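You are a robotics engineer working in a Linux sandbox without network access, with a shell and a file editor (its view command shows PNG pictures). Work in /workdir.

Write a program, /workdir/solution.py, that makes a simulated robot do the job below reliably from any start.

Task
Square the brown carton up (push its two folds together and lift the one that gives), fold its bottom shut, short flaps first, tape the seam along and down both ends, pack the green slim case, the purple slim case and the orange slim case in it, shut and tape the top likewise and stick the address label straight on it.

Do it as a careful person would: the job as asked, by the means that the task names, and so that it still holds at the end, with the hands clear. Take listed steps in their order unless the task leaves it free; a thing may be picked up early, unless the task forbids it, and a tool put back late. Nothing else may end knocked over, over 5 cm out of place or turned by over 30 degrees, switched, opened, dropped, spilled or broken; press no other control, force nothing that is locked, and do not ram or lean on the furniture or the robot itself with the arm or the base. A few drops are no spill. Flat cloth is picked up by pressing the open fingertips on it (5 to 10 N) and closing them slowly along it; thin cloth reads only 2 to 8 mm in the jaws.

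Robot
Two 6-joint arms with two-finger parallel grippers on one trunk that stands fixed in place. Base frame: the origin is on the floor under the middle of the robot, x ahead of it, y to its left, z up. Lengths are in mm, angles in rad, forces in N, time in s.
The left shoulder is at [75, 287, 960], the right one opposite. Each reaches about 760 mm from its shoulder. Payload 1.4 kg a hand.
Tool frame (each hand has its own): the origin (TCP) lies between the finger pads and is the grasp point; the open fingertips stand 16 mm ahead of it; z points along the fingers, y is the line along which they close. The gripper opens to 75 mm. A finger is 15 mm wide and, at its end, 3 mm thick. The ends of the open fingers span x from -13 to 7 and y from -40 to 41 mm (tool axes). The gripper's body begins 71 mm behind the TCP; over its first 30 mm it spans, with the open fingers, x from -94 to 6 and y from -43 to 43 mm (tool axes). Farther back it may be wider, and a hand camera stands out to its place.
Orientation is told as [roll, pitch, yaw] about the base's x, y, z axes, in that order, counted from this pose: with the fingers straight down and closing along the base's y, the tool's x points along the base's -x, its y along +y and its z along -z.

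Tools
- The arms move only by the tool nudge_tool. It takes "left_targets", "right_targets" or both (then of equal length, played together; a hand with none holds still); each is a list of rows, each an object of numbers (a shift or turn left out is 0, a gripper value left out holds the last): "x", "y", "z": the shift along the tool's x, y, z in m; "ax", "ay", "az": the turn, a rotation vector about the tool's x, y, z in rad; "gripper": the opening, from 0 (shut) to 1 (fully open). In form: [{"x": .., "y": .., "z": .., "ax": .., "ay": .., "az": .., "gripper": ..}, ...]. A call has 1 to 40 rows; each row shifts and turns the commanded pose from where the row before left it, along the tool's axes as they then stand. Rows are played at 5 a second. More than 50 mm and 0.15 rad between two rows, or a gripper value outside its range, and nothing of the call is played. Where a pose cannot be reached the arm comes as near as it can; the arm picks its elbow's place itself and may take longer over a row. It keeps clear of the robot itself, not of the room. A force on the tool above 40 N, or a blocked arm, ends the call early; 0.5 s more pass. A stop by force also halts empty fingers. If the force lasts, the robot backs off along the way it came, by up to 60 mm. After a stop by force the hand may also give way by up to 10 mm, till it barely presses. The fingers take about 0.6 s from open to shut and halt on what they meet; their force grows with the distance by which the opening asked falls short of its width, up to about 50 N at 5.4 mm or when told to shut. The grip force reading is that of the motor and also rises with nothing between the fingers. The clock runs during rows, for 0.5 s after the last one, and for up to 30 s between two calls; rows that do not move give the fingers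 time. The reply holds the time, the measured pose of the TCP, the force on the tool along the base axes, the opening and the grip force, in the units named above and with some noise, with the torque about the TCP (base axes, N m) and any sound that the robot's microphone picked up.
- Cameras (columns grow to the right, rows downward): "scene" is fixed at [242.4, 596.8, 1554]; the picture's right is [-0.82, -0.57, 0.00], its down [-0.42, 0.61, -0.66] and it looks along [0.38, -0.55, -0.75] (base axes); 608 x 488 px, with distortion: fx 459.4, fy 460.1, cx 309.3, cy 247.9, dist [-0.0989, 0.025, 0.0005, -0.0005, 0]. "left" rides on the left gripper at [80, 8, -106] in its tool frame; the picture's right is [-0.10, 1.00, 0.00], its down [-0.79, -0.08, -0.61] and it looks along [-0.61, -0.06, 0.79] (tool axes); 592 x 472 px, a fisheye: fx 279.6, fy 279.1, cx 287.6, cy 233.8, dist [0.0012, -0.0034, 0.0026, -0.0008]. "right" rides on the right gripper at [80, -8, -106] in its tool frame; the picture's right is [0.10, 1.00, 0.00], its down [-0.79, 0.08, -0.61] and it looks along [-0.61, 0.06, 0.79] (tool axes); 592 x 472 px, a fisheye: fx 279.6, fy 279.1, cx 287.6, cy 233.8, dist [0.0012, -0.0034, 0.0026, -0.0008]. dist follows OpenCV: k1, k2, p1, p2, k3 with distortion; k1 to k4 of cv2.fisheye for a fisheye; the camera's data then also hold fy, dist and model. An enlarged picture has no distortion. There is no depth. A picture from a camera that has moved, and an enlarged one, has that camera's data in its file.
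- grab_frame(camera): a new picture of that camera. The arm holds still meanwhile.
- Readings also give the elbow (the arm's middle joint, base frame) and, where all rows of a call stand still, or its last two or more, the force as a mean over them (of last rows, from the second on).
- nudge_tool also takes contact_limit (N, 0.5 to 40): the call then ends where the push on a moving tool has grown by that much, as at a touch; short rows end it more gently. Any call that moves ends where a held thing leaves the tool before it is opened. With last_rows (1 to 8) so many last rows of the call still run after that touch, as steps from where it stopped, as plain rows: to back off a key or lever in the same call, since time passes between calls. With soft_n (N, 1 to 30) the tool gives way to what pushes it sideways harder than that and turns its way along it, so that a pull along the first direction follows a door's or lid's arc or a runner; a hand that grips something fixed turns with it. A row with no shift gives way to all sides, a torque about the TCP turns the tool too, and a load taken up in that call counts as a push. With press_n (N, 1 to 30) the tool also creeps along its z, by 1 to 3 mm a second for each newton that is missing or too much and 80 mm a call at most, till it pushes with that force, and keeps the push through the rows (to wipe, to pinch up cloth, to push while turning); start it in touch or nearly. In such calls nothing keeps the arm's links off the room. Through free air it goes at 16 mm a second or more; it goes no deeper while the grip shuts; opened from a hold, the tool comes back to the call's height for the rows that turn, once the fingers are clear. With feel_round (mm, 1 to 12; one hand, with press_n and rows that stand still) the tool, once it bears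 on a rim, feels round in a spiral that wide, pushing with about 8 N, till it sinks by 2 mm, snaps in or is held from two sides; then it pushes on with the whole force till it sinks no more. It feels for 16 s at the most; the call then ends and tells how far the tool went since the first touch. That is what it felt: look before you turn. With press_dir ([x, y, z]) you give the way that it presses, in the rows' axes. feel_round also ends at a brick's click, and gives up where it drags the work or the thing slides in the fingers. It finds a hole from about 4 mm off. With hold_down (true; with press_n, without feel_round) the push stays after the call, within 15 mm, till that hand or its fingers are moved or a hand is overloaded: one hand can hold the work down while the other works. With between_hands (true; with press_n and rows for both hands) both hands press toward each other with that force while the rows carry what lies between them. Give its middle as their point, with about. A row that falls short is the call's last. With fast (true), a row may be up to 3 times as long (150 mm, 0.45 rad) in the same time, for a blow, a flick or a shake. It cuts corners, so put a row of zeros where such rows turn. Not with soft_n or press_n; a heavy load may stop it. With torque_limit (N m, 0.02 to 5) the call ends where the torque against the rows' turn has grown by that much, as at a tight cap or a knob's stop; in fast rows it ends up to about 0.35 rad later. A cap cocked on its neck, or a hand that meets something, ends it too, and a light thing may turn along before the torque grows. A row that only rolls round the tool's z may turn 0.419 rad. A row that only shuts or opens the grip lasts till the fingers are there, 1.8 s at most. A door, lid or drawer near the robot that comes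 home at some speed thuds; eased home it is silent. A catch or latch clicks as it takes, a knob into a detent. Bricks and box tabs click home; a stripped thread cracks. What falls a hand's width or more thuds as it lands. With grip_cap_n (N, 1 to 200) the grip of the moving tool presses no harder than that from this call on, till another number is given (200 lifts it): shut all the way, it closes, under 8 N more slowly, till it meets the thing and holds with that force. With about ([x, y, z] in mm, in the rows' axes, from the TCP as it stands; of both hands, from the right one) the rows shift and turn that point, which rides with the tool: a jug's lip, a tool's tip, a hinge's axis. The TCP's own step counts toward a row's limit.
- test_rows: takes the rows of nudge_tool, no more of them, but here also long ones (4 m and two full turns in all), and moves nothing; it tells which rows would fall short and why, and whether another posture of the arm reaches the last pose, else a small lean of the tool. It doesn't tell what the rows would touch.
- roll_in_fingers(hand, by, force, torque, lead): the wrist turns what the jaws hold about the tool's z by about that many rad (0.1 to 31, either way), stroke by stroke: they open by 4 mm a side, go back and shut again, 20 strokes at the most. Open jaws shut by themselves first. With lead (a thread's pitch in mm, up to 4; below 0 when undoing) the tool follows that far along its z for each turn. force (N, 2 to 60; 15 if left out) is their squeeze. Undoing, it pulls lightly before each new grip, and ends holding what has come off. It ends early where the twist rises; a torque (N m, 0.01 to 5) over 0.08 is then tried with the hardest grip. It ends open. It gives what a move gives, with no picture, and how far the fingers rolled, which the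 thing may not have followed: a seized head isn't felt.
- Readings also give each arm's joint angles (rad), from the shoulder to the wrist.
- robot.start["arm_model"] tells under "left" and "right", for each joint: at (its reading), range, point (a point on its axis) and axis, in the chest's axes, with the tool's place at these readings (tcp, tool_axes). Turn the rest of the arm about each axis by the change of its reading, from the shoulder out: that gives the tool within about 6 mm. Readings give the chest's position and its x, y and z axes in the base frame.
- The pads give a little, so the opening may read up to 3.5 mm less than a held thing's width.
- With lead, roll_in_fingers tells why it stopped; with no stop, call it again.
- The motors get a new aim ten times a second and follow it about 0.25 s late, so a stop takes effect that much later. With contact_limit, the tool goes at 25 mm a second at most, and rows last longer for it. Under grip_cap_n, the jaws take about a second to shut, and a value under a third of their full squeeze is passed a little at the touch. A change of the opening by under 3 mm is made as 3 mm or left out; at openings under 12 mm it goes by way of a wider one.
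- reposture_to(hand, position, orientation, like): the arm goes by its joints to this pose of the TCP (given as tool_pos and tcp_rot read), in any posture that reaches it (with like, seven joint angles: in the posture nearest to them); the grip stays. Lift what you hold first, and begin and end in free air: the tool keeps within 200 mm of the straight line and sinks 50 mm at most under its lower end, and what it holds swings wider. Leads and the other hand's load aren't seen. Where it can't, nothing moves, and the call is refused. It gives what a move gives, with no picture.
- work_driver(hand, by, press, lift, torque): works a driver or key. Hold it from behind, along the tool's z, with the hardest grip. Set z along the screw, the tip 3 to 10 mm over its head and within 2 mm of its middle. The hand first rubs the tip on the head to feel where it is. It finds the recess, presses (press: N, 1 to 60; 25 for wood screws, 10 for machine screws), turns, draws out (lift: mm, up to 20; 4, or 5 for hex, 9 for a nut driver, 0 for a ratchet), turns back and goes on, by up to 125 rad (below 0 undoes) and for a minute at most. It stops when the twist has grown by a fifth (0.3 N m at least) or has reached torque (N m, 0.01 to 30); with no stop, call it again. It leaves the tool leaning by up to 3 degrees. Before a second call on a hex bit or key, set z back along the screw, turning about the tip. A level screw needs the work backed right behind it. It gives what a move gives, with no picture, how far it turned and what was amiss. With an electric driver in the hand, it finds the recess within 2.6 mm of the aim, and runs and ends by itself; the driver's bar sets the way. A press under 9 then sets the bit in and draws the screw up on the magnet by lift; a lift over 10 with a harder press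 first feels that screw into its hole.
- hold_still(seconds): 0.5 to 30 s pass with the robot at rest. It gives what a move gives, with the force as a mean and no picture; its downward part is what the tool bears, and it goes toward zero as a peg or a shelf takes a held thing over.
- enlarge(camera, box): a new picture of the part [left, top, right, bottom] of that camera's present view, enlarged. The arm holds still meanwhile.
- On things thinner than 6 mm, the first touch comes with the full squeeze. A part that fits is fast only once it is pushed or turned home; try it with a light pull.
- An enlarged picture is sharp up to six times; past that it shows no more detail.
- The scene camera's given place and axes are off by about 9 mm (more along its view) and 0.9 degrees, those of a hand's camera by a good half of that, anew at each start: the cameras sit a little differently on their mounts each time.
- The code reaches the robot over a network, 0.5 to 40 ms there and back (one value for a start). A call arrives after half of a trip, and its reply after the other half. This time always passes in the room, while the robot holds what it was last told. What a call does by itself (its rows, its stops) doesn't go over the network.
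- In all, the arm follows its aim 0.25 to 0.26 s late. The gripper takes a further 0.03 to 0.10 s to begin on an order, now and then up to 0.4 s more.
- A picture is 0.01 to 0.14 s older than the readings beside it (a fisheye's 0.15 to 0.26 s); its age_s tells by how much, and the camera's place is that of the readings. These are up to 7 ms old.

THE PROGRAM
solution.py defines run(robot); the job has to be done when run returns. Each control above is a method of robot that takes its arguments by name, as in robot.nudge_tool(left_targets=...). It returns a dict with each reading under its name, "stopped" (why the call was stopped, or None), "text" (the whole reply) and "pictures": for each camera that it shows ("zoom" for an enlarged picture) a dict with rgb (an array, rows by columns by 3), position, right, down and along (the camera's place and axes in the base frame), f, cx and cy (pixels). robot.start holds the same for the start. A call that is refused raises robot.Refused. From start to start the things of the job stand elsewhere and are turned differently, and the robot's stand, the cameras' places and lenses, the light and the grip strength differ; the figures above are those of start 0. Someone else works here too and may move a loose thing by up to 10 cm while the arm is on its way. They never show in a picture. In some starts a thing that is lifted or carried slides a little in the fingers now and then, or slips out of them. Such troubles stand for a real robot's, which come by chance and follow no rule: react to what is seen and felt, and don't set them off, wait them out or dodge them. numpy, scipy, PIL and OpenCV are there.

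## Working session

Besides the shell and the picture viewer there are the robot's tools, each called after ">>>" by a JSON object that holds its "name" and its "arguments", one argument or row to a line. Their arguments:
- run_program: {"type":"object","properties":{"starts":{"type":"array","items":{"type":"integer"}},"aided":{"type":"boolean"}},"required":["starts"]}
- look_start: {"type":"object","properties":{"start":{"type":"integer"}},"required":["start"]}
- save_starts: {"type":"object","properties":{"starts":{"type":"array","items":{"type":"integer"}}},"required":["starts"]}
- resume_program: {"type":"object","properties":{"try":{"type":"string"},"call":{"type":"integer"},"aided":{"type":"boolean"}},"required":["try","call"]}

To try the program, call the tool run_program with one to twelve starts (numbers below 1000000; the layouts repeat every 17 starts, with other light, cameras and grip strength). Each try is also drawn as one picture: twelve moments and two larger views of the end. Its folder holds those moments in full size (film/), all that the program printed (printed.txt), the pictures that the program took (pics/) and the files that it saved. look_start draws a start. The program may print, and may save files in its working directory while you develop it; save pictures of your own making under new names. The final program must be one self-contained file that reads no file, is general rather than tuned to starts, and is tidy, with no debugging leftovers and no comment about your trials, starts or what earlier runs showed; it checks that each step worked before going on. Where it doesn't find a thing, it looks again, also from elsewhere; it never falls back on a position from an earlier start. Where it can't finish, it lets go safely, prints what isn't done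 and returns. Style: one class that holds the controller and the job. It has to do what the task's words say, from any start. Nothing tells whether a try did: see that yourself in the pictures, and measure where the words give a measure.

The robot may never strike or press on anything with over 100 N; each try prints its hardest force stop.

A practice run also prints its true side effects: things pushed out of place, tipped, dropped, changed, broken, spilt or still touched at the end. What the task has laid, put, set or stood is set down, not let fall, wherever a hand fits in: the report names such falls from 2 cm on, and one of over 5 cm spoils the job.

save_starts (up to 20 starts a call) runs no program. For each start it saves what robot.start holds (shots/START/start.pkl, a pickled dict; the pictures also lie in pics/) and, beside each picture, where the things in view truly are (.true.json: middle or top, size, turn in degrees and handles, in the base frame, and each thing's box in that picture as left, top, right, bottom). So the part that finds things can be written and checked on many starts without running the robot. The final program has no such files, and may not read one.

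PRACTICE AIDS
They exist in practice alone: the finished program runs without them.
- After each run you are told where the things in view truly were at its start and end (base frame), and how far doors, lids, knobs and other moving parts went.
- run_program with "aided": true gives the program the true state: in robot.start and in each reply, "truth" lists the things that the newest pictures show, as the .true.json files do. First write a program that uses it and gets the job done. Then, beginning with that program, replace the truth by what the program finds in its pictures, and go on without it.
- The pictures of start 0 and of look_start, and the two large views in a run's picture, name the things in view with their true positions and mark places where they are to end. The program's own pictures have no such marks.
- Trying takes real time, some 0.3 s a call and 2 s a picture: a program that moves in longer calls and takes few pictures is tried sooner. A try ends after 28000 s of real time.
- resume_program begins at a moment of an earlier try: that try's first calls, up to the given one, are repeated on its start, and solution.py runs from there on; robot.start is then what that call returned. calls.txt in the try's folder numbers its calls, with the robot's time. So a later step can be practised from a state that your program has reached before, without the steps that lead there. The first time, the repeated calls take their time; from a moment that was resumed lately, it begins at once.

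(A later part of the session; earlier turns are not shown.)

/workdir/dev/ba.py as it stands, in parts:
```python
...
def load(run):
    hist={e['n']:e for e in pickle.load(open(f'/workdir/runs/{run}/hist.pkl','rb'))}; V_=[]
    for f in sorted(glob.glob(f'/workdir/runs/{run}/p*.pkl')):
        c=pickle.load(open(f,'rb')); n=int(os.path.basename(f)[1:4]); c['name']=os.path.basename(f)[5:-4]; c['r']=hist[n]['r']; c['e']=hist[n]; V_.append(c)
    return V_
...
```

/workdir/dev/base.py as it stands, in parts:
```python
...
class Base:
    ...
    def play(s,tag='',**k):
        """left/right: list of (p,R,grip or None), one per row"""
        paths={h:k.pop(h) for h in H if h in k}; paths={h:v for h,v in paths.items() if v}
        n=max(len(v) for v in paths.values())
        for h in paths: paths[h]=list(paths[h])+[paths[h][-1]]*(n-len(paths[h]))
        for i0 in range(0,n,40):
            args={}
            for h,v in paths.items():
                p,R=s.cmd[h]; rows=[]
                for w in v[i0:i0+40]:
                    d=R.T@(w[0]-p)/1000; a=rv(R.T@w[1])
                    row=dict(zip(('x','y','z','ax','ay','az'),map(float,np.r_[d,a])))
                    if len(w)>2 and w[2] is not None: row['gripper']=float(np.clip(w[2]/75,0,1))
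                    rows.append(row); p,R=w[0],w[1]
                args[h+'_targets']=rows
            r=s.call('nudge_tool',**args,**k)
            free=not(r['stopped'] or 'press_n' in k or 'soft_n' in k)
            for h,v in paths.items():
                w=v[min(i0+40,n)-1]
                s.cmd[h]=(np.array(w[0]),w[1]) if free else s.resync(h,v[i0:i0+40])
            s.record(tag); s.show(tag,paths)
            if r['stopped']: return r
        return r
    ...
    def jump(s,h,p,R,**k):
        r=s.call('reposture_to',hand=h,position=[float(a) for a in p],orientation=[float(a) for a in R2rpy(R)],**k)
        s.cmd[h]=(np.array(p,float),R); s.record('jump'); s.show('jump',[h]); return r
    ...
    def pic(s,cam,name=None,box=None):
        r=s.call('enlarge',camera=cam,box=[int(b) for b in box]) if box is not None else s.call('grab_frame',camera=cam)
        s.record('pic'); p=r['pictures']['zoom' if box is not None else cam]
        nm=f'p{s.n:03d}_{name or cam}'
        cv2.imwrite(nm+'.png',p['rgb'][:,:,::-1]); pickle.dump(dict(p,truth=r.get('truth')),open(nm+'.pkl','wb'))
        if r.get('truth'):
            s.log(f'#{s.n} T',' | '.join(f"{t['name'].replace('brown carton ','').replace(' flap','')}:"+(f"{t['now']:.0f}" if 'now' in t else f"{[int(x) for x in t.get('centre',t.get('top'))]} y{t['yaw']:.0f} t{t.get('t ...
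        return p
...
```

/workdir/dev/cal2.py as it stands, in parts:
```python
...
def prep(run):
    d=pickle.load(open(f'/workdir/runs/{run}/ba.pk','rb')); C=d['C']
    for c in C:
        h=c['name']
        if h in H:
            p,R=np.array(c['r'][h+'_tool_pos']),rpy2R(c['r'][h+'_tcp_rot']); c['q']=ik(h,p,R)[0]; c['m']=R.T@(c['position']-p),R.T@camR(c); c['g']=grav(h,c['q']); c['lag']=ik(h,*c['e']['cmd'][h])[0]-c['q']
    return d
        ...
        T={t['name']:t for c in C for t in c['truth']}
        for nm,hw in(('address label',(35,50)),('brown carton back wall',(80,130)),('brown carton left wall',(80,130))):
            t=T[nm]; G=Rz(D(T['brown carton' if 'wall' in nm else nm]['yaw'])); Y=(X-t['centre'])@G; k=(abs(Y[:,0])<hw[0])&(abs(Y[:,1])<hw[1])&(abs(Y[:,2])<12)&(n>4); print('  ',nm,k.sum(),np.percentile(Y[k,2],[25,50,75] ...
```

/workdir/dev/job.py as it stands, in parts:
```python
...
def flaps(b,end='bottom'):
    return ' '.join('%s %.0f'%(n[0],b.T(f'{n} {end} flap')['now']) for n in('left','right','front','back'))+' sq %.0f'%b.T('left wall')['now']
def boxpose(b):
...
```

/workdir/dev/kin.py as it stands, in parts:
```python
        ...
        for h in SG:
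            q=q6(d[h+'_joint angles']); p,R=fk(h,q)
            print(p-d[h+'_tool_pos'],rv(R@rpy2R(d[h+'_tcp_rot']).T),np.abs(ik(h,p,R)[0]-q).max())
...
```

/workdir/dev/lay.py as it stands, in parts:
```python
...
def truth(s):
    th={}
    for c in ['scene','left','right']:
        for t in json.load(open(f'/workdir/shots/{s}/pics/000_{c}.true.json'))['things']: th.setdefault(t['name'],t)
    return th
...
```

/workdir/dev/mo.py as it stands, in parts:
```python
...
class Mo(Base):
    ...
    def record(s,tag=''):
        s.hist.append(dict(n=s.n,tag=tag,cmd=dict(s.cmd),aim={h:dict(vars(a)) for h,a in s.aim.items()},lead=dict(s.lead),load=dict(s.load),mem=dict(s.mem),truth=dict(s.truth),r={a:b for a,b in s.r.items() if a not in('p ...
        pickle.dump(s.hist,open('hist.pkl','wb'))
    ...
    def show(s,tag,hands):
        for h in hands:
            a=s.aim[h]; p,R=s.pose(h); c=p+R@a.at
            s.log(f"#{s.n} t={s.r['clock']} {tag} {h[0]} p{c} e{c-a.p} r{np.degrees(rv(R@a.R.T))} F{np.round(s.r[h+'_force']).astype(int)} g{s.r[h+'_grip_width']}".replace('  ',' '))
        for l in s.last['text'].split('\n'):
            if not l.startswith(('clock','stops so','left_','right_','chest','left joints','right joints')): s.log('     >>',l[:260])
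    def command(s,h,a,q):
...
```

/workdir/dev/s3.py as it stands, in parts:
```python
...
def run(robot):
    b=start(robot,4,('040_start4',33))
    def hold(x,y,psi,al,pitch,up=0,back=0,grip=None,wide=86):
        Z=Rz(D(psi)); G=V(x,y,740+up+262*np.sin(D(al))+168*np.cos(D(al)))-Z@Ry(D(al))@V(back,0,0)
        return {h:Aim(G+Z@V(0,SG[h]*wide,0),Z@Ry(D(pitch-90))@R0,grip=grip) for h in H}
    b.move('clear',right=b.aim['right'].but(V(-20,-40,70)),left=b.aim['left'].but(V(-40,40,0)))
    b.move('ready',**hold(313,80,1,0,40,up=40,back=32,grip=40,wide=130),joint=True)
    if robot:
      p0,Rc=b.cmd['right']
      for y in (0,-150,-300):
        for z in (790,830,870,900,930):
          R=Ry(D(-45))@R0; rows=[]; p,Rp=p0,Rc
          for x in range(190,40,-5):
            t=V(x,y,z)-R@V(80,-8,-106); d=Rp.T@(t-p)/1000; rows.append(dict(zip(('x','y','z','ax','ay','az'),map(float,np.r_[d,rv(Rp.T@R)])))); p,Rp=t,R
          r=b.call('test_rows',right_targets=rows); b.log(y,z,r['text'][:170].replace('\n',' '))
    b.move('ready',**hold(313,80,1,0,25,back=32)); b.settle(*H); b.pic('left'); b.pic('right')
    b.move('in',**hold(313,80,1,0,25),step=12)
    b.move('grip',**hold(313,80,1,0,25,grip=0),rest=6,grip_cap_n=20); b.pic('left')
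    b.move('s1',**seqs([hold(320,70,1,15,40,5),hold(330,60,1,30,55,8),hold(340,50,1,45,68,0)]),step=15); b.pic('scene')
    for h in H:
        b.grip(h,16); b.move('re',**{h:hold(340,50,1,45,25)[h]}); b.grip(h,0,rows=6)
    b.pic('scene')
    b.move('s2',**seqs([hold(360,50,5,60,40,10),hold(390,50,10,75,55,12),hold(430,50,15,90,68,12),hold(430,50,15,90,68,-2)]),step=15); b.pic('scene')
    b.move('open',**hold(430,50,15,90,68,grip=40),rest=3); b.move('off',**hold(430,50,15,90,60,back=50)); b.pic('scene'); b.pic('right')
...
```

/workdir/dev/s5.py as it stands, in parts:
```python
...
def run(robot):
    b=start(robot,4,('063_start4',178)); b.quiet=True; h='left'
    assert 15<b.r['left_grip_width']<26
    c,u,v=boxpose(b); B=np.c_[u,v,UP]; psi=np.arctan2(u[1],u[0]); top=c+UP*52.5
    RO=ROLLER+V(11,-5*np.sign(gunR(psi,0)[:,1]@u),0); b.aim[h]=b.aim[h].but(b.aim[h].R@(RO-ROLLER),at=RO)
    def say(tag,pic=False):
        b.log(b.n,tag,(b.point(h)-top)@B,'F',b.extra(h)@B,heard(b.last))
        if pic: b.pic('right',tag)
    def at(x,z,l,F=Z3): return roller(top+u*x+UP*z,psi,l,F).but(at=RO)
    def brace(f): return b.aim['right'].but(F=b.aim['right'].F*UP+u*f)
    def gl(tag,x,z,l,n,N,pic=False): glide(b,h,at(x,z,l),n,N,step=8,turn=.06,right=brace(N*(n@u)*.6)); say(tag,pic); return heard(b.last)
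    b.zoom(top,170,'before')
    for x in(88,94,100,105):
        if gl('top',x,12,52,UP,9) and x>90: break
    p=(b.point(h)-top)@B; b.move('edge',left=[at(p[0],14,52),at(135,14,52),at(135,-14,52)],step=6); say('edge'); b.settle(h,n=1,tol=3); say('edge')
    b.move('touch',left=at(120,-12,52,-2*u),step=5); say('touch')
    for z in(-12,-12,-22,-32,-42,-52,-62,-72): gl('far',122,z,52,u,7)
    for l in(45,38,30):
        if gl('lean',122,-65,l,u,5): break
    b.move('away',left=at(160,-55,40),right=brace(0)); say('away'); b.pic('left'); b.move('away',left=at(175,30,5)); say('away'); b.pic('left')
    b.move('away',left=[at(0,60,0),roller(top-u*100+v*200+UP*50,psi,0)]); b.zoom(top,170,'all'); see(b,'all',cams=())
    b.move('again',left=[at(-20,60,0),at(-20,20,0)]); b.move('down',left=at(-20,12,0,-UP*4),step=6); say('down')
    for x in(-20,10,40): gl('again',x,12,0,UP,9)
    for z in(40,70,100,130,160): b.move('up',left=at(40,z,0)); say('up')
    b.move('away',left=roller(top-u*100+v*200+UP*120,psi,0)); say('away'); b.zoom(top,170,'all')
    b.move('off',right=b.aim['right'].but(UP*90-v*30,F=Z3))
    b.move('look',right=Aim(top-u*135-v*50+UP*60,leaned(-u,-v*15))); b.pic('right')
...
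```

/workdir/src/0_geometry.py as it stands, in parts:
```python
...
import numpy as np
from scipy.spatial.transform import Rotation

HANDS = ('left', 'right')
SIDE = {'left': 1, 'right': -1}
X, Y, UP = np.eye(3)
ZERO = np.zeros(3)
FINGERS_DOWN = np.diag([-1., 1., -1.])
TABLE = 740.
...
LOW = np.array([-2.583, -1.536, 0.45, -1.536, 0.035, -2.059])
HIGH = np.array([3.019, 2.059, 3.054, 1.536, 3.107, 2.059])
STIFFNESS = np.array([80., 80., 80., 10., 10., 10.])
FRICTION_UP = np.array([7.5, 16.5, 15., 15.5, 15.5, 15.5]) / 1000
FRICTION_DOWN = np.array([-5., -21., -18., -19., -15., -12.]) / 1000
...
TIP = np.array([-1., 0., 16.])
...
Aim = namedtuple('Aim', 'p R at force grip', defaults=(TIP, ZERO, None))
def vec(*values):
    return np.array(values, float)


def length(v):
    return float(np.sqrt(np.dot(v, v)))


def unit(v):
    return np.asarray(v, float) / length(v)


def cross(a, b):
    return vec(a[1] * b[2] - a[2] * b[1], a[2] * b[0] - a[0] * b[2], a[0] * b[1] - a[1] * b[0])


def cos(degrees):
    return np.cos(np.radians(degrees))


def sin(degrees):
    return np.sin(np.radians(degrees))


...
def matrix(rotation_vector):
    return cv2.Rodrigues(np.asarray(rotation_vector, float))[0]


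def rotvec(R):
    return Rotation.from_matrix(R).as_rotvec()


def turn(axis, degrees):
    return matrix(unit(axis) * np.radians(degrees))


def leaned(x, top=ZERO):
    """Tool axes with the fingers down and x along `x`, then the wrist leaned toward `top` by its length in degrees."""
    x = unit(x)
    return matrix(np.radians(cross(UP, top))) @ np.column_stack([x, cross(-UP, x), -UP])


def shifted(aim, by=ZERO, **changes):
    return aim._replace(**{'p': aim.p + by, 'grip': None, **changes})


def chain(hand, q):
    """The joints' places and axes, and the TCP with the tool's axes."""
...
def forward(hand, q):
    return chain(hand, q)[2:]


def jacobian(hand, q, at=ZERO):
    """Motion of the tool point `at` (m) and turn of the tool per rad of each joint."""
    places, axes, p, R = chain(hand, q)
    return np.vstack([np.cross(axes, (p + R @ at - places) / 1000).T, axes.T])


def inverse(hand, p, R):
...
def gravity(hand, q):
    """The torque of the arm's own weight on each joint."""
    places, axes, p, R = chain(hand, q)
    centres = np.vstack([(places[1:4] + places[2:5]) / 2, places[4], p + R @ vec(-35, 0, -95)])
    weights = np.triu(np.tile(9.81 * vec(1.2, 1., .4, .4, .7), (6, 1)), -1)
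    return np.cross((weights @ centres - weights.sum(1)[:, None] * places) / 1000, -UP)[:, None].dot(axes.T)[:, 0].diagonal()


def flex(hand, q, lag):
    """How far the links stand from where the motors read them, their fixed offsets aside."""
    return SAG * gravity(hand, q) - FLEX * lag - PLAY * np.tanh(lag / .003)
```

```bash
cd /workdir; grep -h ">>" runs/*/log.txt | sed 's/[-0-9.]\+/N/g' | cut -c1-200 | sort | uniq -c | sort -rn | head -24; cat runs/059_start4/printed.txt | tail -12
```

```text
      9      >> left hand out of reach, approached as far as the arm can: row N (row N: joint N at its end (N is at the shoulder); short by N mm and N rad)
      6      >> stops so far: N
      6      >> right hand out of reach, approached as far as the arm can: row N (row N: the arm would meet the robot's body; short by N mm and N rad)
      6      >> left hand out of reach, approached as far as the arm can: row N (row N: the arm would meet the robot's body; short by N mm and N rad)
      5      >> stopped in row N (left hand): the force on the tool passed its limit at N N (the readings are from after the stop); the commanded pose is now the measured one
      3      >> right hand out of reach, approached as far as the arm can: row N (row N: joint N at its end (N is at the shoulder); short by N mm and N rad)
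      2      >> stopped in row N (right hand): the force on the tool passed its limit at N N (the readings are from after the stop); the commanded pose is now the measured one
      2      >> stopped in row N (left hand): the arm was blocked; the commanded pose is now the measured one
      1      >> the right forearm leant on something, up to N N
      1      >> the left forearm leant on something, up to N N
      1      >> stopped in row N (right hand): the arm was blocked (hand on something outside); the commanded pose is now the measured one
      1      >> stopped in row N (right hand): the arm was blocked (forearm on something outside); the commanded pose is now the measured one
      1      >> stopped in row N (left hand): the arm was blocked (hand on something outside); the commanded pose is now the measured one
      1      >> left hand out of reach, approached as far as the arm can: row N (row N: the arm can't take that pose from this posture; short by N mm and N rad)
      1      >> heard: thud
  File "<frozen runpy>", line 88, in _run_code
  File "solution.py", line 18, in run
    go('run',(60,12,10,0,-8),(95,12,30,0,-8),(108,12,35,0,-3)); rep('end','left')
    ~~^^^^^^^^^^^^^^^^^^^^^^^^^^^^^^^^^^^^^^^^^^^^^^^^^^^^^^^^
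  File "solution.py", line 10, in go
    r=b.move(tag,left=[roller(top+u*x+UP*z,psi,l,u*fx+UP*fz) for x,z,l,fx,fz in L],step=step,turn=.06)
  File "/workdir/dev/mo.py", line 65, in move
    if 'out of reach' in r['text']: raise RuntimeError('reach '+tag+str([l for l in r['text'].split(chr(10)) if 'reach' in l]))
                                    ^^^^^^^^^^^^^^^^^^^^^^^^^^^^^^^^^^^^^^^^^^^^^^^^^^^^^^^^^^^^^^^^^^^^^^^^^^^^^^^^^^^^^^^^^^^
RuntimeError: reach run['left hand out of reach, approached as far as the arm can: row 16 (row 16: the arm is stretched; short by 17.0 mm and 0.035 rad)']
```

```bash
cd /workdir; python3 - <<'E'
import re
s=open('src/0_geometry.py').read()
s=s.replace("from scipy.spatial.transform import Rotation\n","from scipy.optimize import lsq_linear\nfrom scipy.spatial.transform import Rotation\n")
s=s.replace("""    return np.cross((weights @ centres - weights.sum(1)[:, None] * places) / 1000, -UP)[:, None].dot(axes.T)[:, 0].diagonal()
""","""    levers = (weights @ centres - weights.sum(1)[:, None] * places) / 1000
    return (np.cross(levers, -UP) * axes).sum(1)
""")
s=s.replace("SIDE = {","CAMERAS = HANDS + ('scene',)\nSIDE = {")
open('src/0_geometry.py','w').write(s)
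E
cat > src/1_vision.py <<'E'


# Joint angles (degrees) from which the cameras are calibrated; the first is the resting place.
SURVEY = {
    'left': [(0, -6, 98, 70, 90, 0), (38, 31, 63, 74, 137, -82), (66, 38, 102, 63, 168, -56),
             (-11, -34, 149, -18, 90, -53), (48, 6, 161, -60, 143, -48), (56, 40, 61, 77, 158, 80),
             (39, 40, 46, 73, 130, 79), (44, 17, 76, 79, 105, 95), (43, 13, 65, 71, 91, 46),
             (-41, 1, 161, -31, 24, 109), (-18, 15, 161, -63, 59, 57), (12, -37, 153, -32, 71, 101),
             (-24, 24, 47, 79, 57, -25)],
    'right': [(0, -6, 98, 70, 90, 0), (52, 46, 61, 57, 149, -70), (66, 32, 49, 78, 169, -20),
              (43, -26, 107, 42, 94, -68), (3, -26, 104, 50, 55, -87), (59, 27, 145, -78, 142, -88),
              (46, 34, 137, -66, 103, -76), (-10, -37, 149, -3, 61, -32), (48, 16, 135, -63, 77, 82),
              (-12, -1, 115, 70, 17, 72), (40, 30, 54, 73, 75, 92), (60, 14, 85, 60, 112, 107),
              (55, 57, 43, 59, 148, 44)]}
# Likely size of each camera's errors: six joint offsets, shift and twist of the mount, focal length.
SPREAD = np.array([[.03] * 6 + [4.] * 3 + [.006] * 3 + [.005]] * 2 + [[0.] * 6 + [7.] * 3 + [.01] * 3 + [.005]])


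def pixels(shot, local):
    """Pixels of points given in the camera's axes."""
    off_axis = np.hypot(local[..., 0], local[..., 1]) + 1e-9
    k = shot['dist']
    if shot['model'] == 'fisheye':
        angle = np.arctan2(off_axis, local[..., 2])
        radius = angle * np.polyval([*k[::-1], 1], np.minimum(angle, 1.4) ** 2)
    else:
        radius = off_axis / np.maximum(local[..., 2], .01 * off_axis)
        radius = radius * np.polyval([k[1], k[0], 1], np.minimum(radius, 1.2) ** 2)
    scale = vec(shot['f'], shot['fy']) / (1 + shot['stretch'])
    return local[..., :2] * (radius / off_axis)[..., None] * scale + (shot['cx'], shot['cy'])


def project(shot, points):
    return pixels(shot, (np.asarray(points, float) - shot['place']) @ shot['axes'])


def rays(shot, where):
    """Unit rays in the camera's axes through these pixels."""
    K = np.array([[shot['f'], 0, shot['cx']], [0, shot['fy'], shot['cy']], [0, 0, 1]])
    undistort = cv2.fisheye.undistortPoints if shot['model'] == 'fisheye' else cv2.undistortPoints
    flat = undistort(np.asarray(where, float).reshape(-1, 1, 2), K, np.array(shot['dist'], float))[:, 0]
    along = np.column_stack([flat, np.ones(len(flat))])
    return along / np.linalg.norm(along, axis=1, keepdims=True)


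def block(xs, ys, zs):
    return np.array([(x, y, z) for x in xs for y in ys for z in zs], float)


def rod(a, b, radius):
    side = unit(cross(b - a, vec(.3, .5, .8)))
    ring = [radius * (side * cos(t) + cross(unit(b - a), side) * sin(t)) for t in range(0, 360, 45)]
    return np.array([a + (b - a) * t + r for t in np.linspace(0, 1, 4) for r in ring])


def robot_parts(hand, q, opening):
    """Point clouds of the arm's convex parts: fingers, rail and motor first."""
    places, _, p, R = chain(hand, q)
    profile = ((16, -5, 2), (-12, -31, 7), (-33, -50, 16), (-51, -95, 24), (-70, -95, 26))
    parts = [np.vstack([block((x, 7), (s * opening / 2, s * (opening / 2 + thick)), (z,)) for z, x, thick in pair])
             for s in (1, -1) for pair in zip(profile, profile[1:])]
    parts += [block((-97, -45, 7), (-44, 0, 44), (-68, -92)), rod(vec(-46, 0, -90), vec(-46, 0, -200), 34),
              rod(vec(-20, 8 * SIDE[hand], -126), vec(105, 8 * SIDE[hand], -126), 22)]
    links = [rod(places[i] - 30 * unit(places[i + 1] - places[i]), places[i + 1] + 30 * unit(places[i + 1] - places[i]), 52)
             for i in (1, 2, 3)]
    return [part @ R.T + p for part in parts] + links


def robot_mask(shot, margin=5):
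    """Where the arms hide the room in this picture."""
    mask = np.zeros(shot['rgb'].shape[:2], np.uint8)
    for hand, (q, opening) in shot['arms'].items():
        for part in robot_parts(hand, q, opening)[:9 if hand == shot['camera'] else None]:
            local = (part - shot['place']) @ shot['axes']
            local = local[local[:, 2] > .1 * np.linalg.norm(local, axis=1)]
            if len(local) > 2:
                cv2.fillConvexPoly(mask, cv2.convexHull(pixels(shot, local).astype(np.int32)), 1)
    return cv2.dilate(mask, np.ones((2 * margin + 1,) * 2, np.uint8)) > 0


def features(shot):
    """Rays and descriptors of the picture's landmarks."""
    grey = cv2.resize(cv2.cvtColor(shot['rgb'], cv2.COLOR_RGB2GRAY), None, fx=2, fy=2, interpolation=cv2.INTER_CUBIC)
    free = cv2.resize((~robot_mask(shot, 12)).astype(np.uint8), None, fx=2, fy=2, interpolation=cv2.INTER_NEAREST)
    points, looks = cv2.SIFT_create(1500, contrastThreshold=.02, enable_precise_upscale=True).detectAndCompute(grey, free)
    if len(points) < 2:
        return np.tile(UP, (2, 1)), np.zeros((2, 128), np.float32)
    return rays(shot, np.array([point.pt for point in points]) / 2 - .25), np.sqrt(looks / looks.sum(1, keepdims=True))


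def matches(a, b):
    """Index pairs of the landmarks that two pictures share."""
    alike = a['looks'] @ b['looks'].T
    j = alike.argmax(1)
    second, first = np.partition(alike, -2, 1)[:, -2:].T
    i = np.flatnonzero((alike.argmax(0)[j] == np.arange(len(j))) & (1 - first < .6 * (1 - second)))
    A, B = a['rays'][i], b['rays'][j[i]]
    skew = np.cross(A @ a['axes'].T, B @ b['axes'].T) @ unit(a['place'] - b['place'] + 1e-6)
    keep = (A[:, 2] > .3) & (B[:, 2] > .3) & (abs(skew) < .15)
    if keep.sum() < 15:
        return []
    i, A, B = i[keep], A[keep], B[keep]
    agree = cv2.findEssentialMat(A[:, :2] / A[:, 2:], B[:, :2] / B[:, 2:], np.eye(3), cv2.RANSAC, .999, .004)[1]
    return [] if agree is None or agree.sum() < 14 else [(k, j[k]) for k in i[agree.ravel() > 0]]


def sightings(shots):
    """Picture number, landmark number and ray for each sighting of a landmark seen at least three times."""
    leader, groups = {}, {}

    def root(key):
        while leader.setdefault(key, key) != key:
            leader[key] = key = leader[leader[key]]
        return key

    shots = [dict(shot, **dict(zip(('rays', 'looks'), features(shot)))) for shot in shots]
    for a in range(len(shots)):
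        for b in range(a):
            for i, j in matches(shots[a], shots[b]):
                leader[root((a, i))] = root((b, j))
    for key in list(leader):
        groups.setdefault(root(key), []).append(key)
    tracks = [[key for key in group if sum(key[0] == other[0] for other in group) == 1] for group in groups.values()]
    tracks = [t for t in tracks if len(t) >= 3 and np.ptp([shots[a]['place'] for a, _ in t], axis=0).max() > 60]
    if len(tracks) < 40:
        raise RuntimeError('too few landmarks to calibrate the cameras')
    seen = [(a, n, shots[a]['rays'][i]) for n, track in enumerate(tracks) for a, i in track]
    return [np.array(column) for column in zip(*seen)]


def ray_misses(origins, directions, landmark, weights):
    """Each ray's angular miss of the point nearest to all rays of its landmark."""
    across = (np.eye(3) - directions[:, :, None] * directions[:, None]) * weights[:, None, None]
    terms = np.concatenate([across, across @ origins[:, :, None]], 2)
    sums = np.add.reduceat(terms, np.flatnonzero(np.diff(landmark, prepend=-1)))
    points = np.linalg.solve(sums[:, :, :3] + 1e-9 * np.eye(3), sums[:, :, 3:])[landmark, :, 0] - origins
    return points / np.linalg.norm(points, axis=1, keepdims=True) - directions
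E
sed -i 's/leader\[key\] = key = leader\[leader\[key\]\]/key = leader[key]/' src/1_vision.py
cat > src/4_motion.py <<'E'


class CartonJob:
    """The controller of both arms and the job that it does."""

    def __init__(self, robot):
        self.robot = robot
        self.reading = dict(robot.start)
        self.sounds = []
        self.errors = dict(zip(CAMERAS, np.zeros(SPREAD.shape)))
        self.load = {hand: (0., ZERO) for hand in HANDS}
        self.sent, self.lead, self.aim, self.wanted = {}, {}, {}, {}
        self.stand_still()

    # ---- Moving the arms ----

    def call(self, control, **arguments):
        reply = getattr(self.robot, control)(**arguments)
        self.reading.update({name: value for name, value in reply.items() if name != 'pictures'})
        self.sounds += [line for line in reply['text'].split('\n') if line.startswith('heard')]
        return reply

    def motors(self, hand):
        return np.delete(self.reading[hand + '_joint angles'], 2)

    def joints(self, hand):
        """The joints' true angles."""
        q = self.motors(hand)
        return q + self.errors[hand][:6] + flex(hand, q, self.sent[hand] - q)

    def point(self, hand, at=None):
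        p, R = forward(hand, self.joints(hand))
        return p + R @ (self.aim[hand].at if at is None else at)

    def opening(self, hand):
        return self.reading[hand + '_grip_width']

    def stand_still(self):
        """Takes the arms' present places as their aims, as the robot does after a stop."""
        for hand in HANDS:
            self.sent[hand], self.lead[hand] = self.motors(hand), np.zeros(6)
            self.aim_here(hand)

    def aim_here(self, hand, force=ZERO):
        self.wanted[hand] = self.joints(hand)
        p, R = forward(hand, self.wanted[hand])
        self.aim[hand] = Aim(p + R @ TIP, R, TIP, force)

    def lag_for(self, hand, q, aim):
        """The servo lag that bears the hand's load and makes the aim's force."""
        weight, centre = self.load[hand]
        torque = jacobian(hand, q, aim.at)[:3].T @ aim.force + weight * jacobian(hand, q, centre)[2]
        return torque / STIFFNESS

    def joint_range(self, hand):
        return LOW + self.errors[hand][:6] + .04, HIGH + self.errors[hand][:6] - .04

    def slack(self, hand, aim):
        """How far (rad) an aim keeps inside the joints' ranges."""
        q = inverse(hand, aim.p - aim.R @ aim.at, aim.R)
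        low, high = self.joint_range(hand)
        return min((q - low).min(), (high - q).min())

    def roomiest(self, hand, aims, enough=.15):
        """The first aim with enough slack, or else the one with the most."""
        return max(aims, key=lambda aim: min(self.slack(hand, aim), enough))

    def solve(self, hand, aim, near):
        """True joint angles for an aim. Where the joints run out, the tool's axes give way before its point does."""
        q = inverse(hand, aim.p - aim.R @ aim.at, aim.R)
        low, high = self.joint_range(hand)
        if (q > low).all() and (q < high).all():
            return q
        q, weights = np.clip(near, low, high), vec(1, 1, 1, .03, .03, .03)
        for _ in range(30):
            p, R = forward(hand, q)
            miss = np.r_[(aim.p - p - R @ aim.at) / 1000, rotvec(aim.R @ R.T)] * weights
            system = np.vstack([jacobian(hand, q, aim.at) * weights[:, None], .01 * np.eye(6)])
            bounds = np.maximum(low - q, -.2), np.minimum(high - q, .2)
            step = lsq_linear(system, np.r_[miss, np.zeros(6)], bounds, 'bvls').x
            q = q + step
            if abs(step).max() < 5e-4:
                break
        return q

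    def command_for(self, hand, q, aim):
        """Motor angles that bring the joints to q against friction, load and the aim's force."""
        self.lead[hand] = np.clip(self.lead[hand] + 12 * (q - self.wanted[hand]), np.minimum(FRICTION_DOWN, self.lead[hand]),
                                  np.maximum(FRICTION_UP, self.lead[hand]))
        self.wanted[hand] = q
        lag = self.lead[hand] + self.lag_for(hand, q, aim)
        return np.clip(q - self.errors[hand][:6] - flex(hand, q, lag) + lag, LOW + .003, HIGH - .003)

    def leg(self, ends, step, swing, by_joints):
        """The motor angles of each hand on its way to its next aim."""
        starts, count = {}, 1
        for hand, end in ends.items():
            old, q = self.aim[hand], self.wanted[hand]
            start = Aim(old.p + old.R @ (end.at - old.at), old.R, end.at, old.force)
            spin = rotvec(start.R.T @ end.R)
            travel = self.solve(hand, end, np.clip(inverse(hand, end.p - end.R @ end.at, end.R), LOW, HIGH)) - q if by_joints else 0
            starts[hand] = start, spin, q, travel
            count = max(count, length(end.p - start.p) / step, length(end.force - start.force) / 4,
                        np.degrees(max(length(spin), np.abs(travel).max())) / swing)
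        count = int(np.ceil(count - 1e-6))
        for share in np.arange(1, count + 1) / count:
            row = {}
            for hand, (start, spin, q, travel) in starts.items():
                end = self.aim[hand] = ends[hand]
                aim = Aim(start.p + share * (end.p - start.p), start.R @ matrix(share * spin), end.at,
                          start.force + share * (end.force - start.force))
                q = q + share * travel if by_joints else self.solve(hand, aim, self.wanted[hand])
                row[hand] = self.command_for(hand, q, aim), end.grip
            yield row

    def rows_to(self, targets):
        """Rows for nudge_tool that lead to these motor angles, each within the tool's limits."""
        count = 1
        while True:
            rows = {hand: [] for hand in targets}
            for hand, (q, grip) in targets.items():
                poses = [forward(hand, angles) for angles in np.linspace(self.sent[hand], q, count + 1)]
                for (p0, R0), (p1, R1) in zip(poses, poses[1:]):
                    rows[hand].append(np.r_[R0.T @ (p1 - p0) / 1000, rotvec(R0.T @ R1)].round(9))
            if all(length(row[:3]) < .049 and length(row[3:]) < .148 for hand in rows for row in rows[hand]):
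                break
            count += 1
        for hand, (q, grip) in targets.items():
            self.sent[hand] = q
            opening = {} if grip is None else {'gripper': float(np.clip(grip / 75, 0, 1))}
            rows[hand] = [dict(zip(('x', 'y', 'z', 'ax', 'ay', 'az'), row.tolist()), **opening) for row in rows[hand]]
        return rows

    def move(self, left=None, right=None, step=25, swing=6, rest=1, by_joints=False, **options):
        """Takes each hand through its aim or list of aims, `step` mm and `swing` degrees a row at most."""
        ways = {hand: [way] if isinstance(way, Aim) else list(way) for hand, way in zip(HANDS, (left, right)) if way}
        rows = {hand: [] for hand in ways}
        for i in range(max(map(len, ways.values()))):
            for targets in self.leg({hand: way[min(i, len(way) - 1)] for hand, way in ways.items()}, step, swing, by_joints):
                for hand, more in self.rows_to(targets).items():
                    rows[hand] += more
        rows = {hand: rows[hand] + [{'x': 0.}] * rest for hand in rows}
        for first in range(0, len(next(iter(rows.values()))), 40):
            reply = self.call('nudge_tool', **{hand + '_targets': rows[hand][first:first + 40] for hand in rows}, **options)
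            if reply['stopped']:
                self.stand_still()
                raise RuntimeError(f"the arms were stopped: {reply['stopped']}")
            if 'out of reach' in reply['text']:
                self.regain_command(ways)
                raise RuntimeError('an arm could not reach its place')

    def regain_command(self, hands):
        """After rows fell short, orders the arms to where they stand, so that their command is known again."""
        for hand in hands:
            self.call('reposture_to', hand=hand, position=list(self.reading[hand + '_tool_pos']),
                      orientation=list(self.reading[hand + '_tcp_rot']))
            self.sent[hand], self.lead[hand] = self.motors(hand), np.zeros(6)
            self.aim_here(hand)

    def go(self, hand, *aims, **options):
        self.move(**{hand: aims}, **options)

    def together(self, *stages, **options):
        """Moves through stages that each hold an aim for both hands."""
        self.move(**{hand: [stage[hand] for stage in stages] for hand in stages[0]}, **options)

    def grip(self, hands, opening, cap=200):
        self.move(**{hand: shifted(self.aim[hand], grip=opening) for hand in hands}, rest=5, grip_cap_n=cap)

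    def settle(self, *hands, within=1.2):
        """Corrects what friction has left of the way to the aims."""
        for _ in range(4):
            off = [hand for hand in hands if length(self.point(hand) - self.aim[hand].p) > within]
            if not off:
                return
            for hand in off:
                miss = self.wanted[hand] - self.joints(hand)
                lead = self.lead[hand] + miss
                fresh = (miss * lead <= 0) | (abs(lead) < .006)
                lead = np.where(fresh, .7 * np.where(miss > 0, FRICTION_UP, FRICTION_DOWN), lead)
                lead = np.where(abs(miss) < .002, self.lead[hand], lead)
                self.lead[hand] = np.clip(lead, 2.2 * FRICTION_DOWN, 2.2 * FRICTION_UP)
            self.move(**{hand: shifted(self.aim[hand]) for hand in off})

    def push(self, hand):
        """The force at the aim's point that the arm exerts beyond friction and load."""
        q, aim = self.motors(hand), self.aim[hand]
        lag = self.sent[hand] - q - self.lead[hand] - self.lag_for(hand, q, aim._replace(force=ZERO))
        J = jacobian(hand, q, aim.at)[:3]
        return np.linalg.solve(J @ (J.T / STIFFNESS[:, None]), J @ lag)

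    def posture(self, hand, degrees, grip=0):
        return Aim(*forward(hand, np.radians(degrees)), ZERO, grip=grip)

    def park(self, *hands, grip=0):
        self.move(**{hand: self.posture(hand, SURVEY[hand][0], grip) for hand in hands}, by_joints=True)

    # ---- Calibration ----

    def look(self, camera):
        """A new picture with the camera's true place and axes."""
        shot = dict(self.call('grab_frame', camera=camera)['pictures'][camera], camera=camera)
        shot['arms'] = {hand: (self.joints(hand), self.opening(hand)) for hand in HANDS}
        place, axes = shot['position'], np.column_stack([shot['right'], shot['down'], shot['along']])
        if camera in HANDS:
            p, R = self.reading[camera + '_tool_pos'], self.reading[camera + '_tcp_rot']
            R = Rotation.from_euler('xyz', R).as_matrix() @ FINGERS_DOWN
            place, axes = R.T @ (place - p), R.T @ axes
            shot['angles'] = self.joints(camera) - self.errors[camera][:6]
        shot['mount'] = place, Rotation.from_matrix(axes).as_matrix()
        return self.placed(shot, self.errors[camera])

    @staticmethod
    def placed(shot, error):
        p, R = forward(shot['camera'], shot['angles'] + error[:6]) if 'angles' in shot else (ZERO, np.eye(3))
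        place, axes = shot['mount']
        return dict(shot, place=p + R @ (place + error[6:9]), axes=R @ matrix(error[9:12]) @ axes, stretch=error[12])

    def survey(self):
        """Pictures of the room from many postures of both arms."""
        self.park(*HANDS)
        shots = [self.look('scene')]
        for hand in HANDS:
            for degrees in SURVEY[hand][1:]:
                self.go(hand, self.posture(hand, degrees), by_joints=True, step=45, swing=8, rest=2)
                shots.append(self.look(hand))
            self.park(hand)
        return shots

    def calibrate(self, shots, seen, touches=()):
        """Fits the joint offsets and camera mounts so that all sightings meet and each touch has its known height."""
        picture, landmark, ray = seen
        camera = np.array([CAMERAS.index(shot['camera']) for shot in shots])
        angle = np.arccos(ray[:, 2]) + 1e-9
        free = np.flatnonzero(SPREAD)

        def errors(x):
            return np.bincount(free, x * SPREAD.flat[free], SPREAD.size).reshape(SPREAD.shape)

        def misses(x, weights):
            error = errors(x)
            views = [self.placed(shot, error[c]) for shot, c in zip(shots, camera)]
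            wide = angle * (1 + error[camera[picture], 12])
            local = np.column_stack([ray[:, :2] * (np.sin(wide) / np.sin(angle))[:, None], np.cos(wide)])
            directions = (np.array([view['axes'] for view in views])[picture] @ local[:, :, None])[:, :, 0]
            return ray_misses(np.array([view['place'] for view in views])[picture], directions, landmark, weights ** 2)

        def residuals(x, weights, scale):
            tips = [(forward(hand, q + errors(x)[CAMERAS.index(hand), :6]), z) for hand, q, z in touches]
            heights = [((p + R @ TIP)[2] - z) / .5 for (p, R), z in tips]
            return np.r_[(misses(x, weights) * weights[:, None]).ravel() / (5 * scale), heights, x]

        x = np.array([self.errors[name] for name in CAMERAS]).flat[free] / SPREAD.flat[free]
        weights = np.ones(len(ray))
        for scale in np.geomspace(.006, .002, 5) if x.any() else np.geomspace(.04, .002, 12):
            for _ in range(3):
                miss = np.linalg.norm(misses(x, weights), axis=1)
                weights = 1 / (1 + (miss / (2 * scale)) ** 2)
            now = residuals(x, weights, scale)
            J = np.array([residuals(x + 1e-3 * nudge, weights, scale) - now for nudge in np.eye(len(x))]).T * 1e3
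            x = x - np.linalg.solve(J.T @ J, J.T @ now)
        if np.median(miss) > .005:
            raise RuntimeError('the cameras could not be calibrated')
        self.errors = dict(zip(CAMERAS, errors(x)))
        for hand in HANDS:
            self.aim_here(hand, self.aim[hand].force)
        return np.median(miss)
E
cat > dev/build.py <<'E'
import glob
open('/workdir/core.py','w').write(''.join(open(f).read() for f in sorted(glob.glob('/workdir/src/[0-9]*.py'))))
E
cat > dev/h.py <<'E'
"""dev harness: logging, pictures, truth, checkpoints"""
import sys,os,pickle,copy,inspect,time,traceback
sys.path[:0]=['/workdir','/workdir/dev']
_src=''.join(open(f).read() for f in sorted(__import__('glob').glob('/workdir/src/[0-9]*.py')))
open('core_used.py','w').write(_src); sys.path.insert(0,os.getcwd()); sys.dont_write_bytecode=True
from core_used import *
np.set_printoptions(precision=1,suppress=True,linewidth=200)
def I(v): return str(np.round(np.asarray(v,float)).astype(int).tolist()).replace(' ','')
SKIP=('robot','lf','tf')
class Dev(CartonJob):
    def __init__(s,robot,resume=None):
        s.n=0; s.lf=open('log.txt','w'); s.tf=open('trace.txt','w'); s.truth={}; s.fresh={}
        CartonJob.__init__(s,robot); s.note(robot.start)
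        if resume:
            t,c=resume; d=pickle.load(open(f'/workdir/runs/{t}/ck{c}.pk','rb')); s.__dict__.update(d); s.reading.update({k:v for k,v in robot.start.items() if k!='pictures'})
            for f in d.get('extra',{}): pass
    def note(s,r):
        if r.get('truth') is not None:
            s.fresh={t['name']:t for t in r['truth']}; s.truth.update(s.fresh)
    def log(s,*a): print(*a,file=s.lf,flush=True); print('==',*a,file=s.tf,flush=True)
    def ck(s,tag=''):
        pickle.dump({k:v for k,v in s.__dict__.items() if k not in SKIP},open(f'ck{s.n}.pk','wb')); s.log('CK',s.n,tag,'t%.0f'%s.reading['clock'])
    def call(s,control,**k):
        r=CartonJob.call(s,control,**k); s.n+=1; s.note(r)
        for l in r['text'].split('\n'):
            if not l.startswith(('clock','stops so','left_','right_','chest','left joints','right joints')) and l.strip() and control!='grab_frame': (s.log if not l.startswith('heard') else lambda *a:print(*a,file=s.tf))('  #%d>>'%s.n,l[:170])
        return r
    def where(s):
        return '<'.join(f'{f.function}:{f.lineno}' for f in inspect.stack(0)[2:6] if f.function not in('go','together','move','grip','run','<module>','look','where'))[:60]
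    def move(s,left=None,right=None,**k):
        try: CartonJob.move(s,left,right,**k)
        finally:
            for h,w in zip(HANDS,(left,right)):
                if w:
                    a=s.aim[h]; R=forward(h,s.joints(h))[1]
                    print(f"#{s.n} t{s.reading['clock']:.0f} {s.where()} {h[0]} p{I(s.point(h))} e{I(s.point(h)-a.p)} r{I(np.degrees(rotvec(R@a.R.T)))} F{I(s.push(h))} g{s.opening(h):.0f} m{s.slack(h,a):.2f}",file=s.tf,flush=True)
    def look(s,camera,name=None):
        shot=CartonJob.look(s,camera); nm=f'p{s.n:03d}_{name or camera}'
        if not getattr(s,'nopics',0):
            cv2.imwrite(nm+'.png',shot['rgb'][:,:,::-1]); pickle.dump(dict(shot,truth=s.fresh,where=s.where()),open(nm+'.pkl','wb'))
        return shot
    def T(s,name=''): return s.truth[('brown carton '+name).strip()]
    def flaps(s,end='bottom'): return ' '.join('%s%.0f'%(n[0],s.T(f'{n} {end} flap')['now']) for n in('left','right','front','back'))+' sq%.0f'%s.T('left wall')['now']
def go(robot,fn,resume=None,cls=Dev):
    s=cls(robot,resume)
    try: fn(s)
    except Exception as e: s.log('EXC',repr(e),[f'{f.name}:{f.lineno}' for f in traceback.extract_tb(e.__traceback__)[1:]]); print('EXC',repr(e)[:150])
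E
cat > solution.py <<'E'
import sys; sys.path.insert(0,'/workdir/dev')
from h import *
def main(s):
    t=time.process_time(); shots=s.survey(); seen=sightings(shots); t1=time.process_time()
    e=s.calibrate(shots,seen); s.log('cal',len(seen[0]),seen[1].max(),'px %.2f'%(e*280),'cpu %.0f %.0f'%(t1-t,time.process_time()-t1),np.bincount(seen[0]))
    for c in CAMERAS: s.log(c,np.degrees(s.errors[c][:6]),s.errors[c][6:9],np.degrees(s.errors[c][9:12]),'%.2f'%(100*s.errors[c][12]))
    s.shots,s.seen=[{k:v for k,v in x.items() if k!='rgb'} for x in shots],seen; s.ck('cal')
    f=s.T(); G=turn(UP,f['yaw']); c=vec(*f['centre'])
    for h in HANDS:
        for nm,d in (('card',vec(-40 if h=='left' else 170,-20,0)),('table',vec(-128 if h=='left' else 296,-20,0))):
            p=c+G@d; p[2]=TABLE+(7 if nm=='card' else 0); R=leaned(-X,-15*X)
            s.go(h,Aim(p+UP*60,R),by_joints=True); s.settle(h); s.go(h,Aim(p-UP*10,R),step=10); z0=s.point(h)[2]; o=[z0]
            for F in(3,7): s.go(h,Aim(s.point(h),R,force=-F*UP)); o.append(s.point(h)[2])
            s.log(h,nm,I(p),np.array(o)-TABLE); s.go(h,Aim(p+UP*80,R))
        s.park(h)
    s.look('scene')
def run(robot): go(robot,main)
E
sed -i 's/^    f=s.T(); G/    s.look("scene"); f=s.T(); G/' solution.py
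cat > dev/fake.py <<'E'
"""ideal robot for dry runs: follows its command exactly"""
import sys,os,pickle; os.makedirs('/tmp/dry',exist_ok=True); os.chdir('/tmp/dry'); sys.path.insert(0,'/workdir/dev')
from h import *
class Fake:
    Refused=Exception
    def __init__(s,n):
        s.start=pickle.load(open(f'/workdir/shots/{n}/start.pkl','rb')); s.r=dict(s.start)
        s.P={h:forward(h,np.delete(s.r[h+'_joint angles'],2)) for h in HANDS}
    def nudge_tool(s,**k):
        for h in HANDS:
            p,R=s.P[h]
            for w in k.get(h+'_targets',[]):
                p=p+R@vec(*[w.get(a,0) for a in'xyz'])*1000; R=R@matrix([w.get(a,0) for a in('ax','ay','az')])
                if 'gripper' in w: s.r[h+'_grip_width']=w['gripper']*75
            s.P[h]=p,R; s.r[h+'_joint angles']=np.insert(inverse(h,p,R),2,0); s.r[h+'_tool_pos']=p; s.r[h+'_tcp_rot']=Rotation.from_matrix(R@FINGERS_DOWN).as_euler('xyz')
        return dict(s.r,stopped=None,text='')
    def grab_frame(s,camera): return dict(s.r,stopped=None,text='')
    def hold_still(s,seconds): return dict(s.r,stopped=None,text='')
if __name__=='__main__':
    s=Dev(Fake(4)); s.nopics=1; t=time.time(); S=s.survey(); print(time.time()-t); print(open('trace.txt').read()[-500:])
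    s=Dev(Fake(4)); im=[]
    for c in CAMERAS:
        x=s.look(c); m=robot_mask(x); a=x['rgb'].copy(); a[m,0]=160; im.append(cv2.resize(a,(500,400)))
    cv2.imwrite('/workdir/dev/a.png',np.hstack(im)[:,:,::-1])
E
python3 dev/fake.py
```

```text
0.46860480308532715
0] e[-6,2,-4] r[1,1,0] F[8,1,-2] g0 m0.41
#42 t0 survey:502 r p[330,123,1035] e[2,5,5] r[1,0,0] F[-3,-8,0] g0 m0.40
#44 t0 survey:502 r p[333,-185,1110] e[-2,-1,12] r[1,-2,0] F[3,3,-3] g0 m0.22
#46 t0 survey:502 r p[371,75,1064] e[-1,2,-5] r[-1,1,-1] F[0,-1,1] g0 m0.22
#48 t0 survey:502 r p[297,66,1021] e[0,1,7] r[1,-2,-1] F[1,1,-2] g0 m0.15
#50 t0 survey:502 r p[474,63,933] e[7,0,0] r[0,-1,0] F[-2,0,1] g0 m0.26
#52 t0 park:473<survey:504 r p[323,-300,1033] e[-9,0,1] r[1,1,1] F[2,0,-1] g0 m0.27
```

View /workdir/dev/a.png

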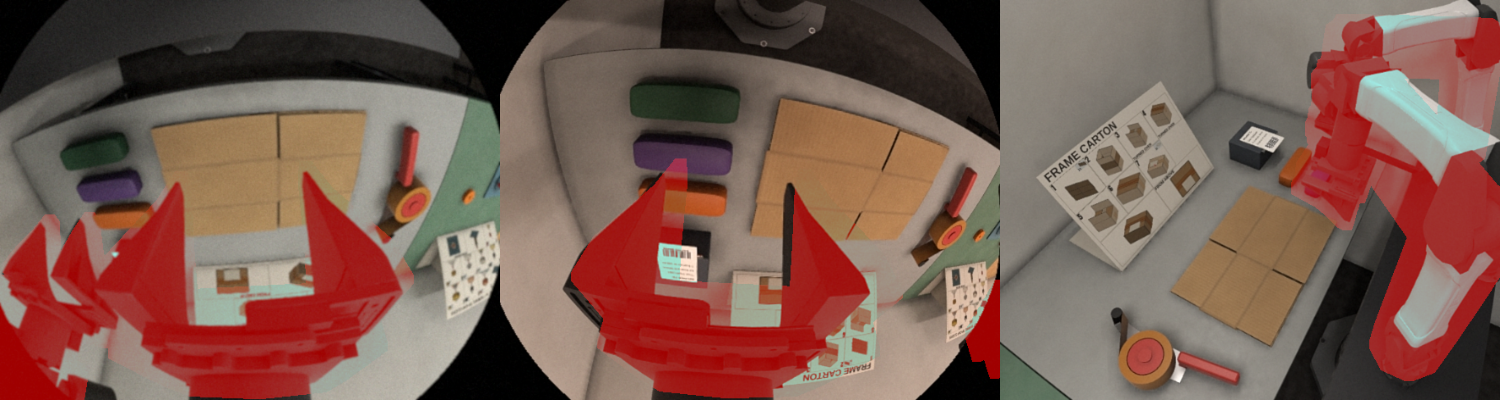

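```bash
cd /workdir; sed -i 's/robot_mask(shot, 12)/robot_mask(shot, 20)/' src/1_vision.py; cat > dev/L <<'E'
#!/bin/bash
# logs of the newest N runs (all starts of those runs)
cd /workdir/runs; n=$(ls | cut -c1-3 | sort -u | tail -n ${1:-1}); for k in $n; do for d in ${k}_*; do echo "--- $d"; sed 's/  */ /g' $d/log.txt | cut -c1-${2:-260}; done; done
E
chmod +x dev/L
```

```text
(no output)
```

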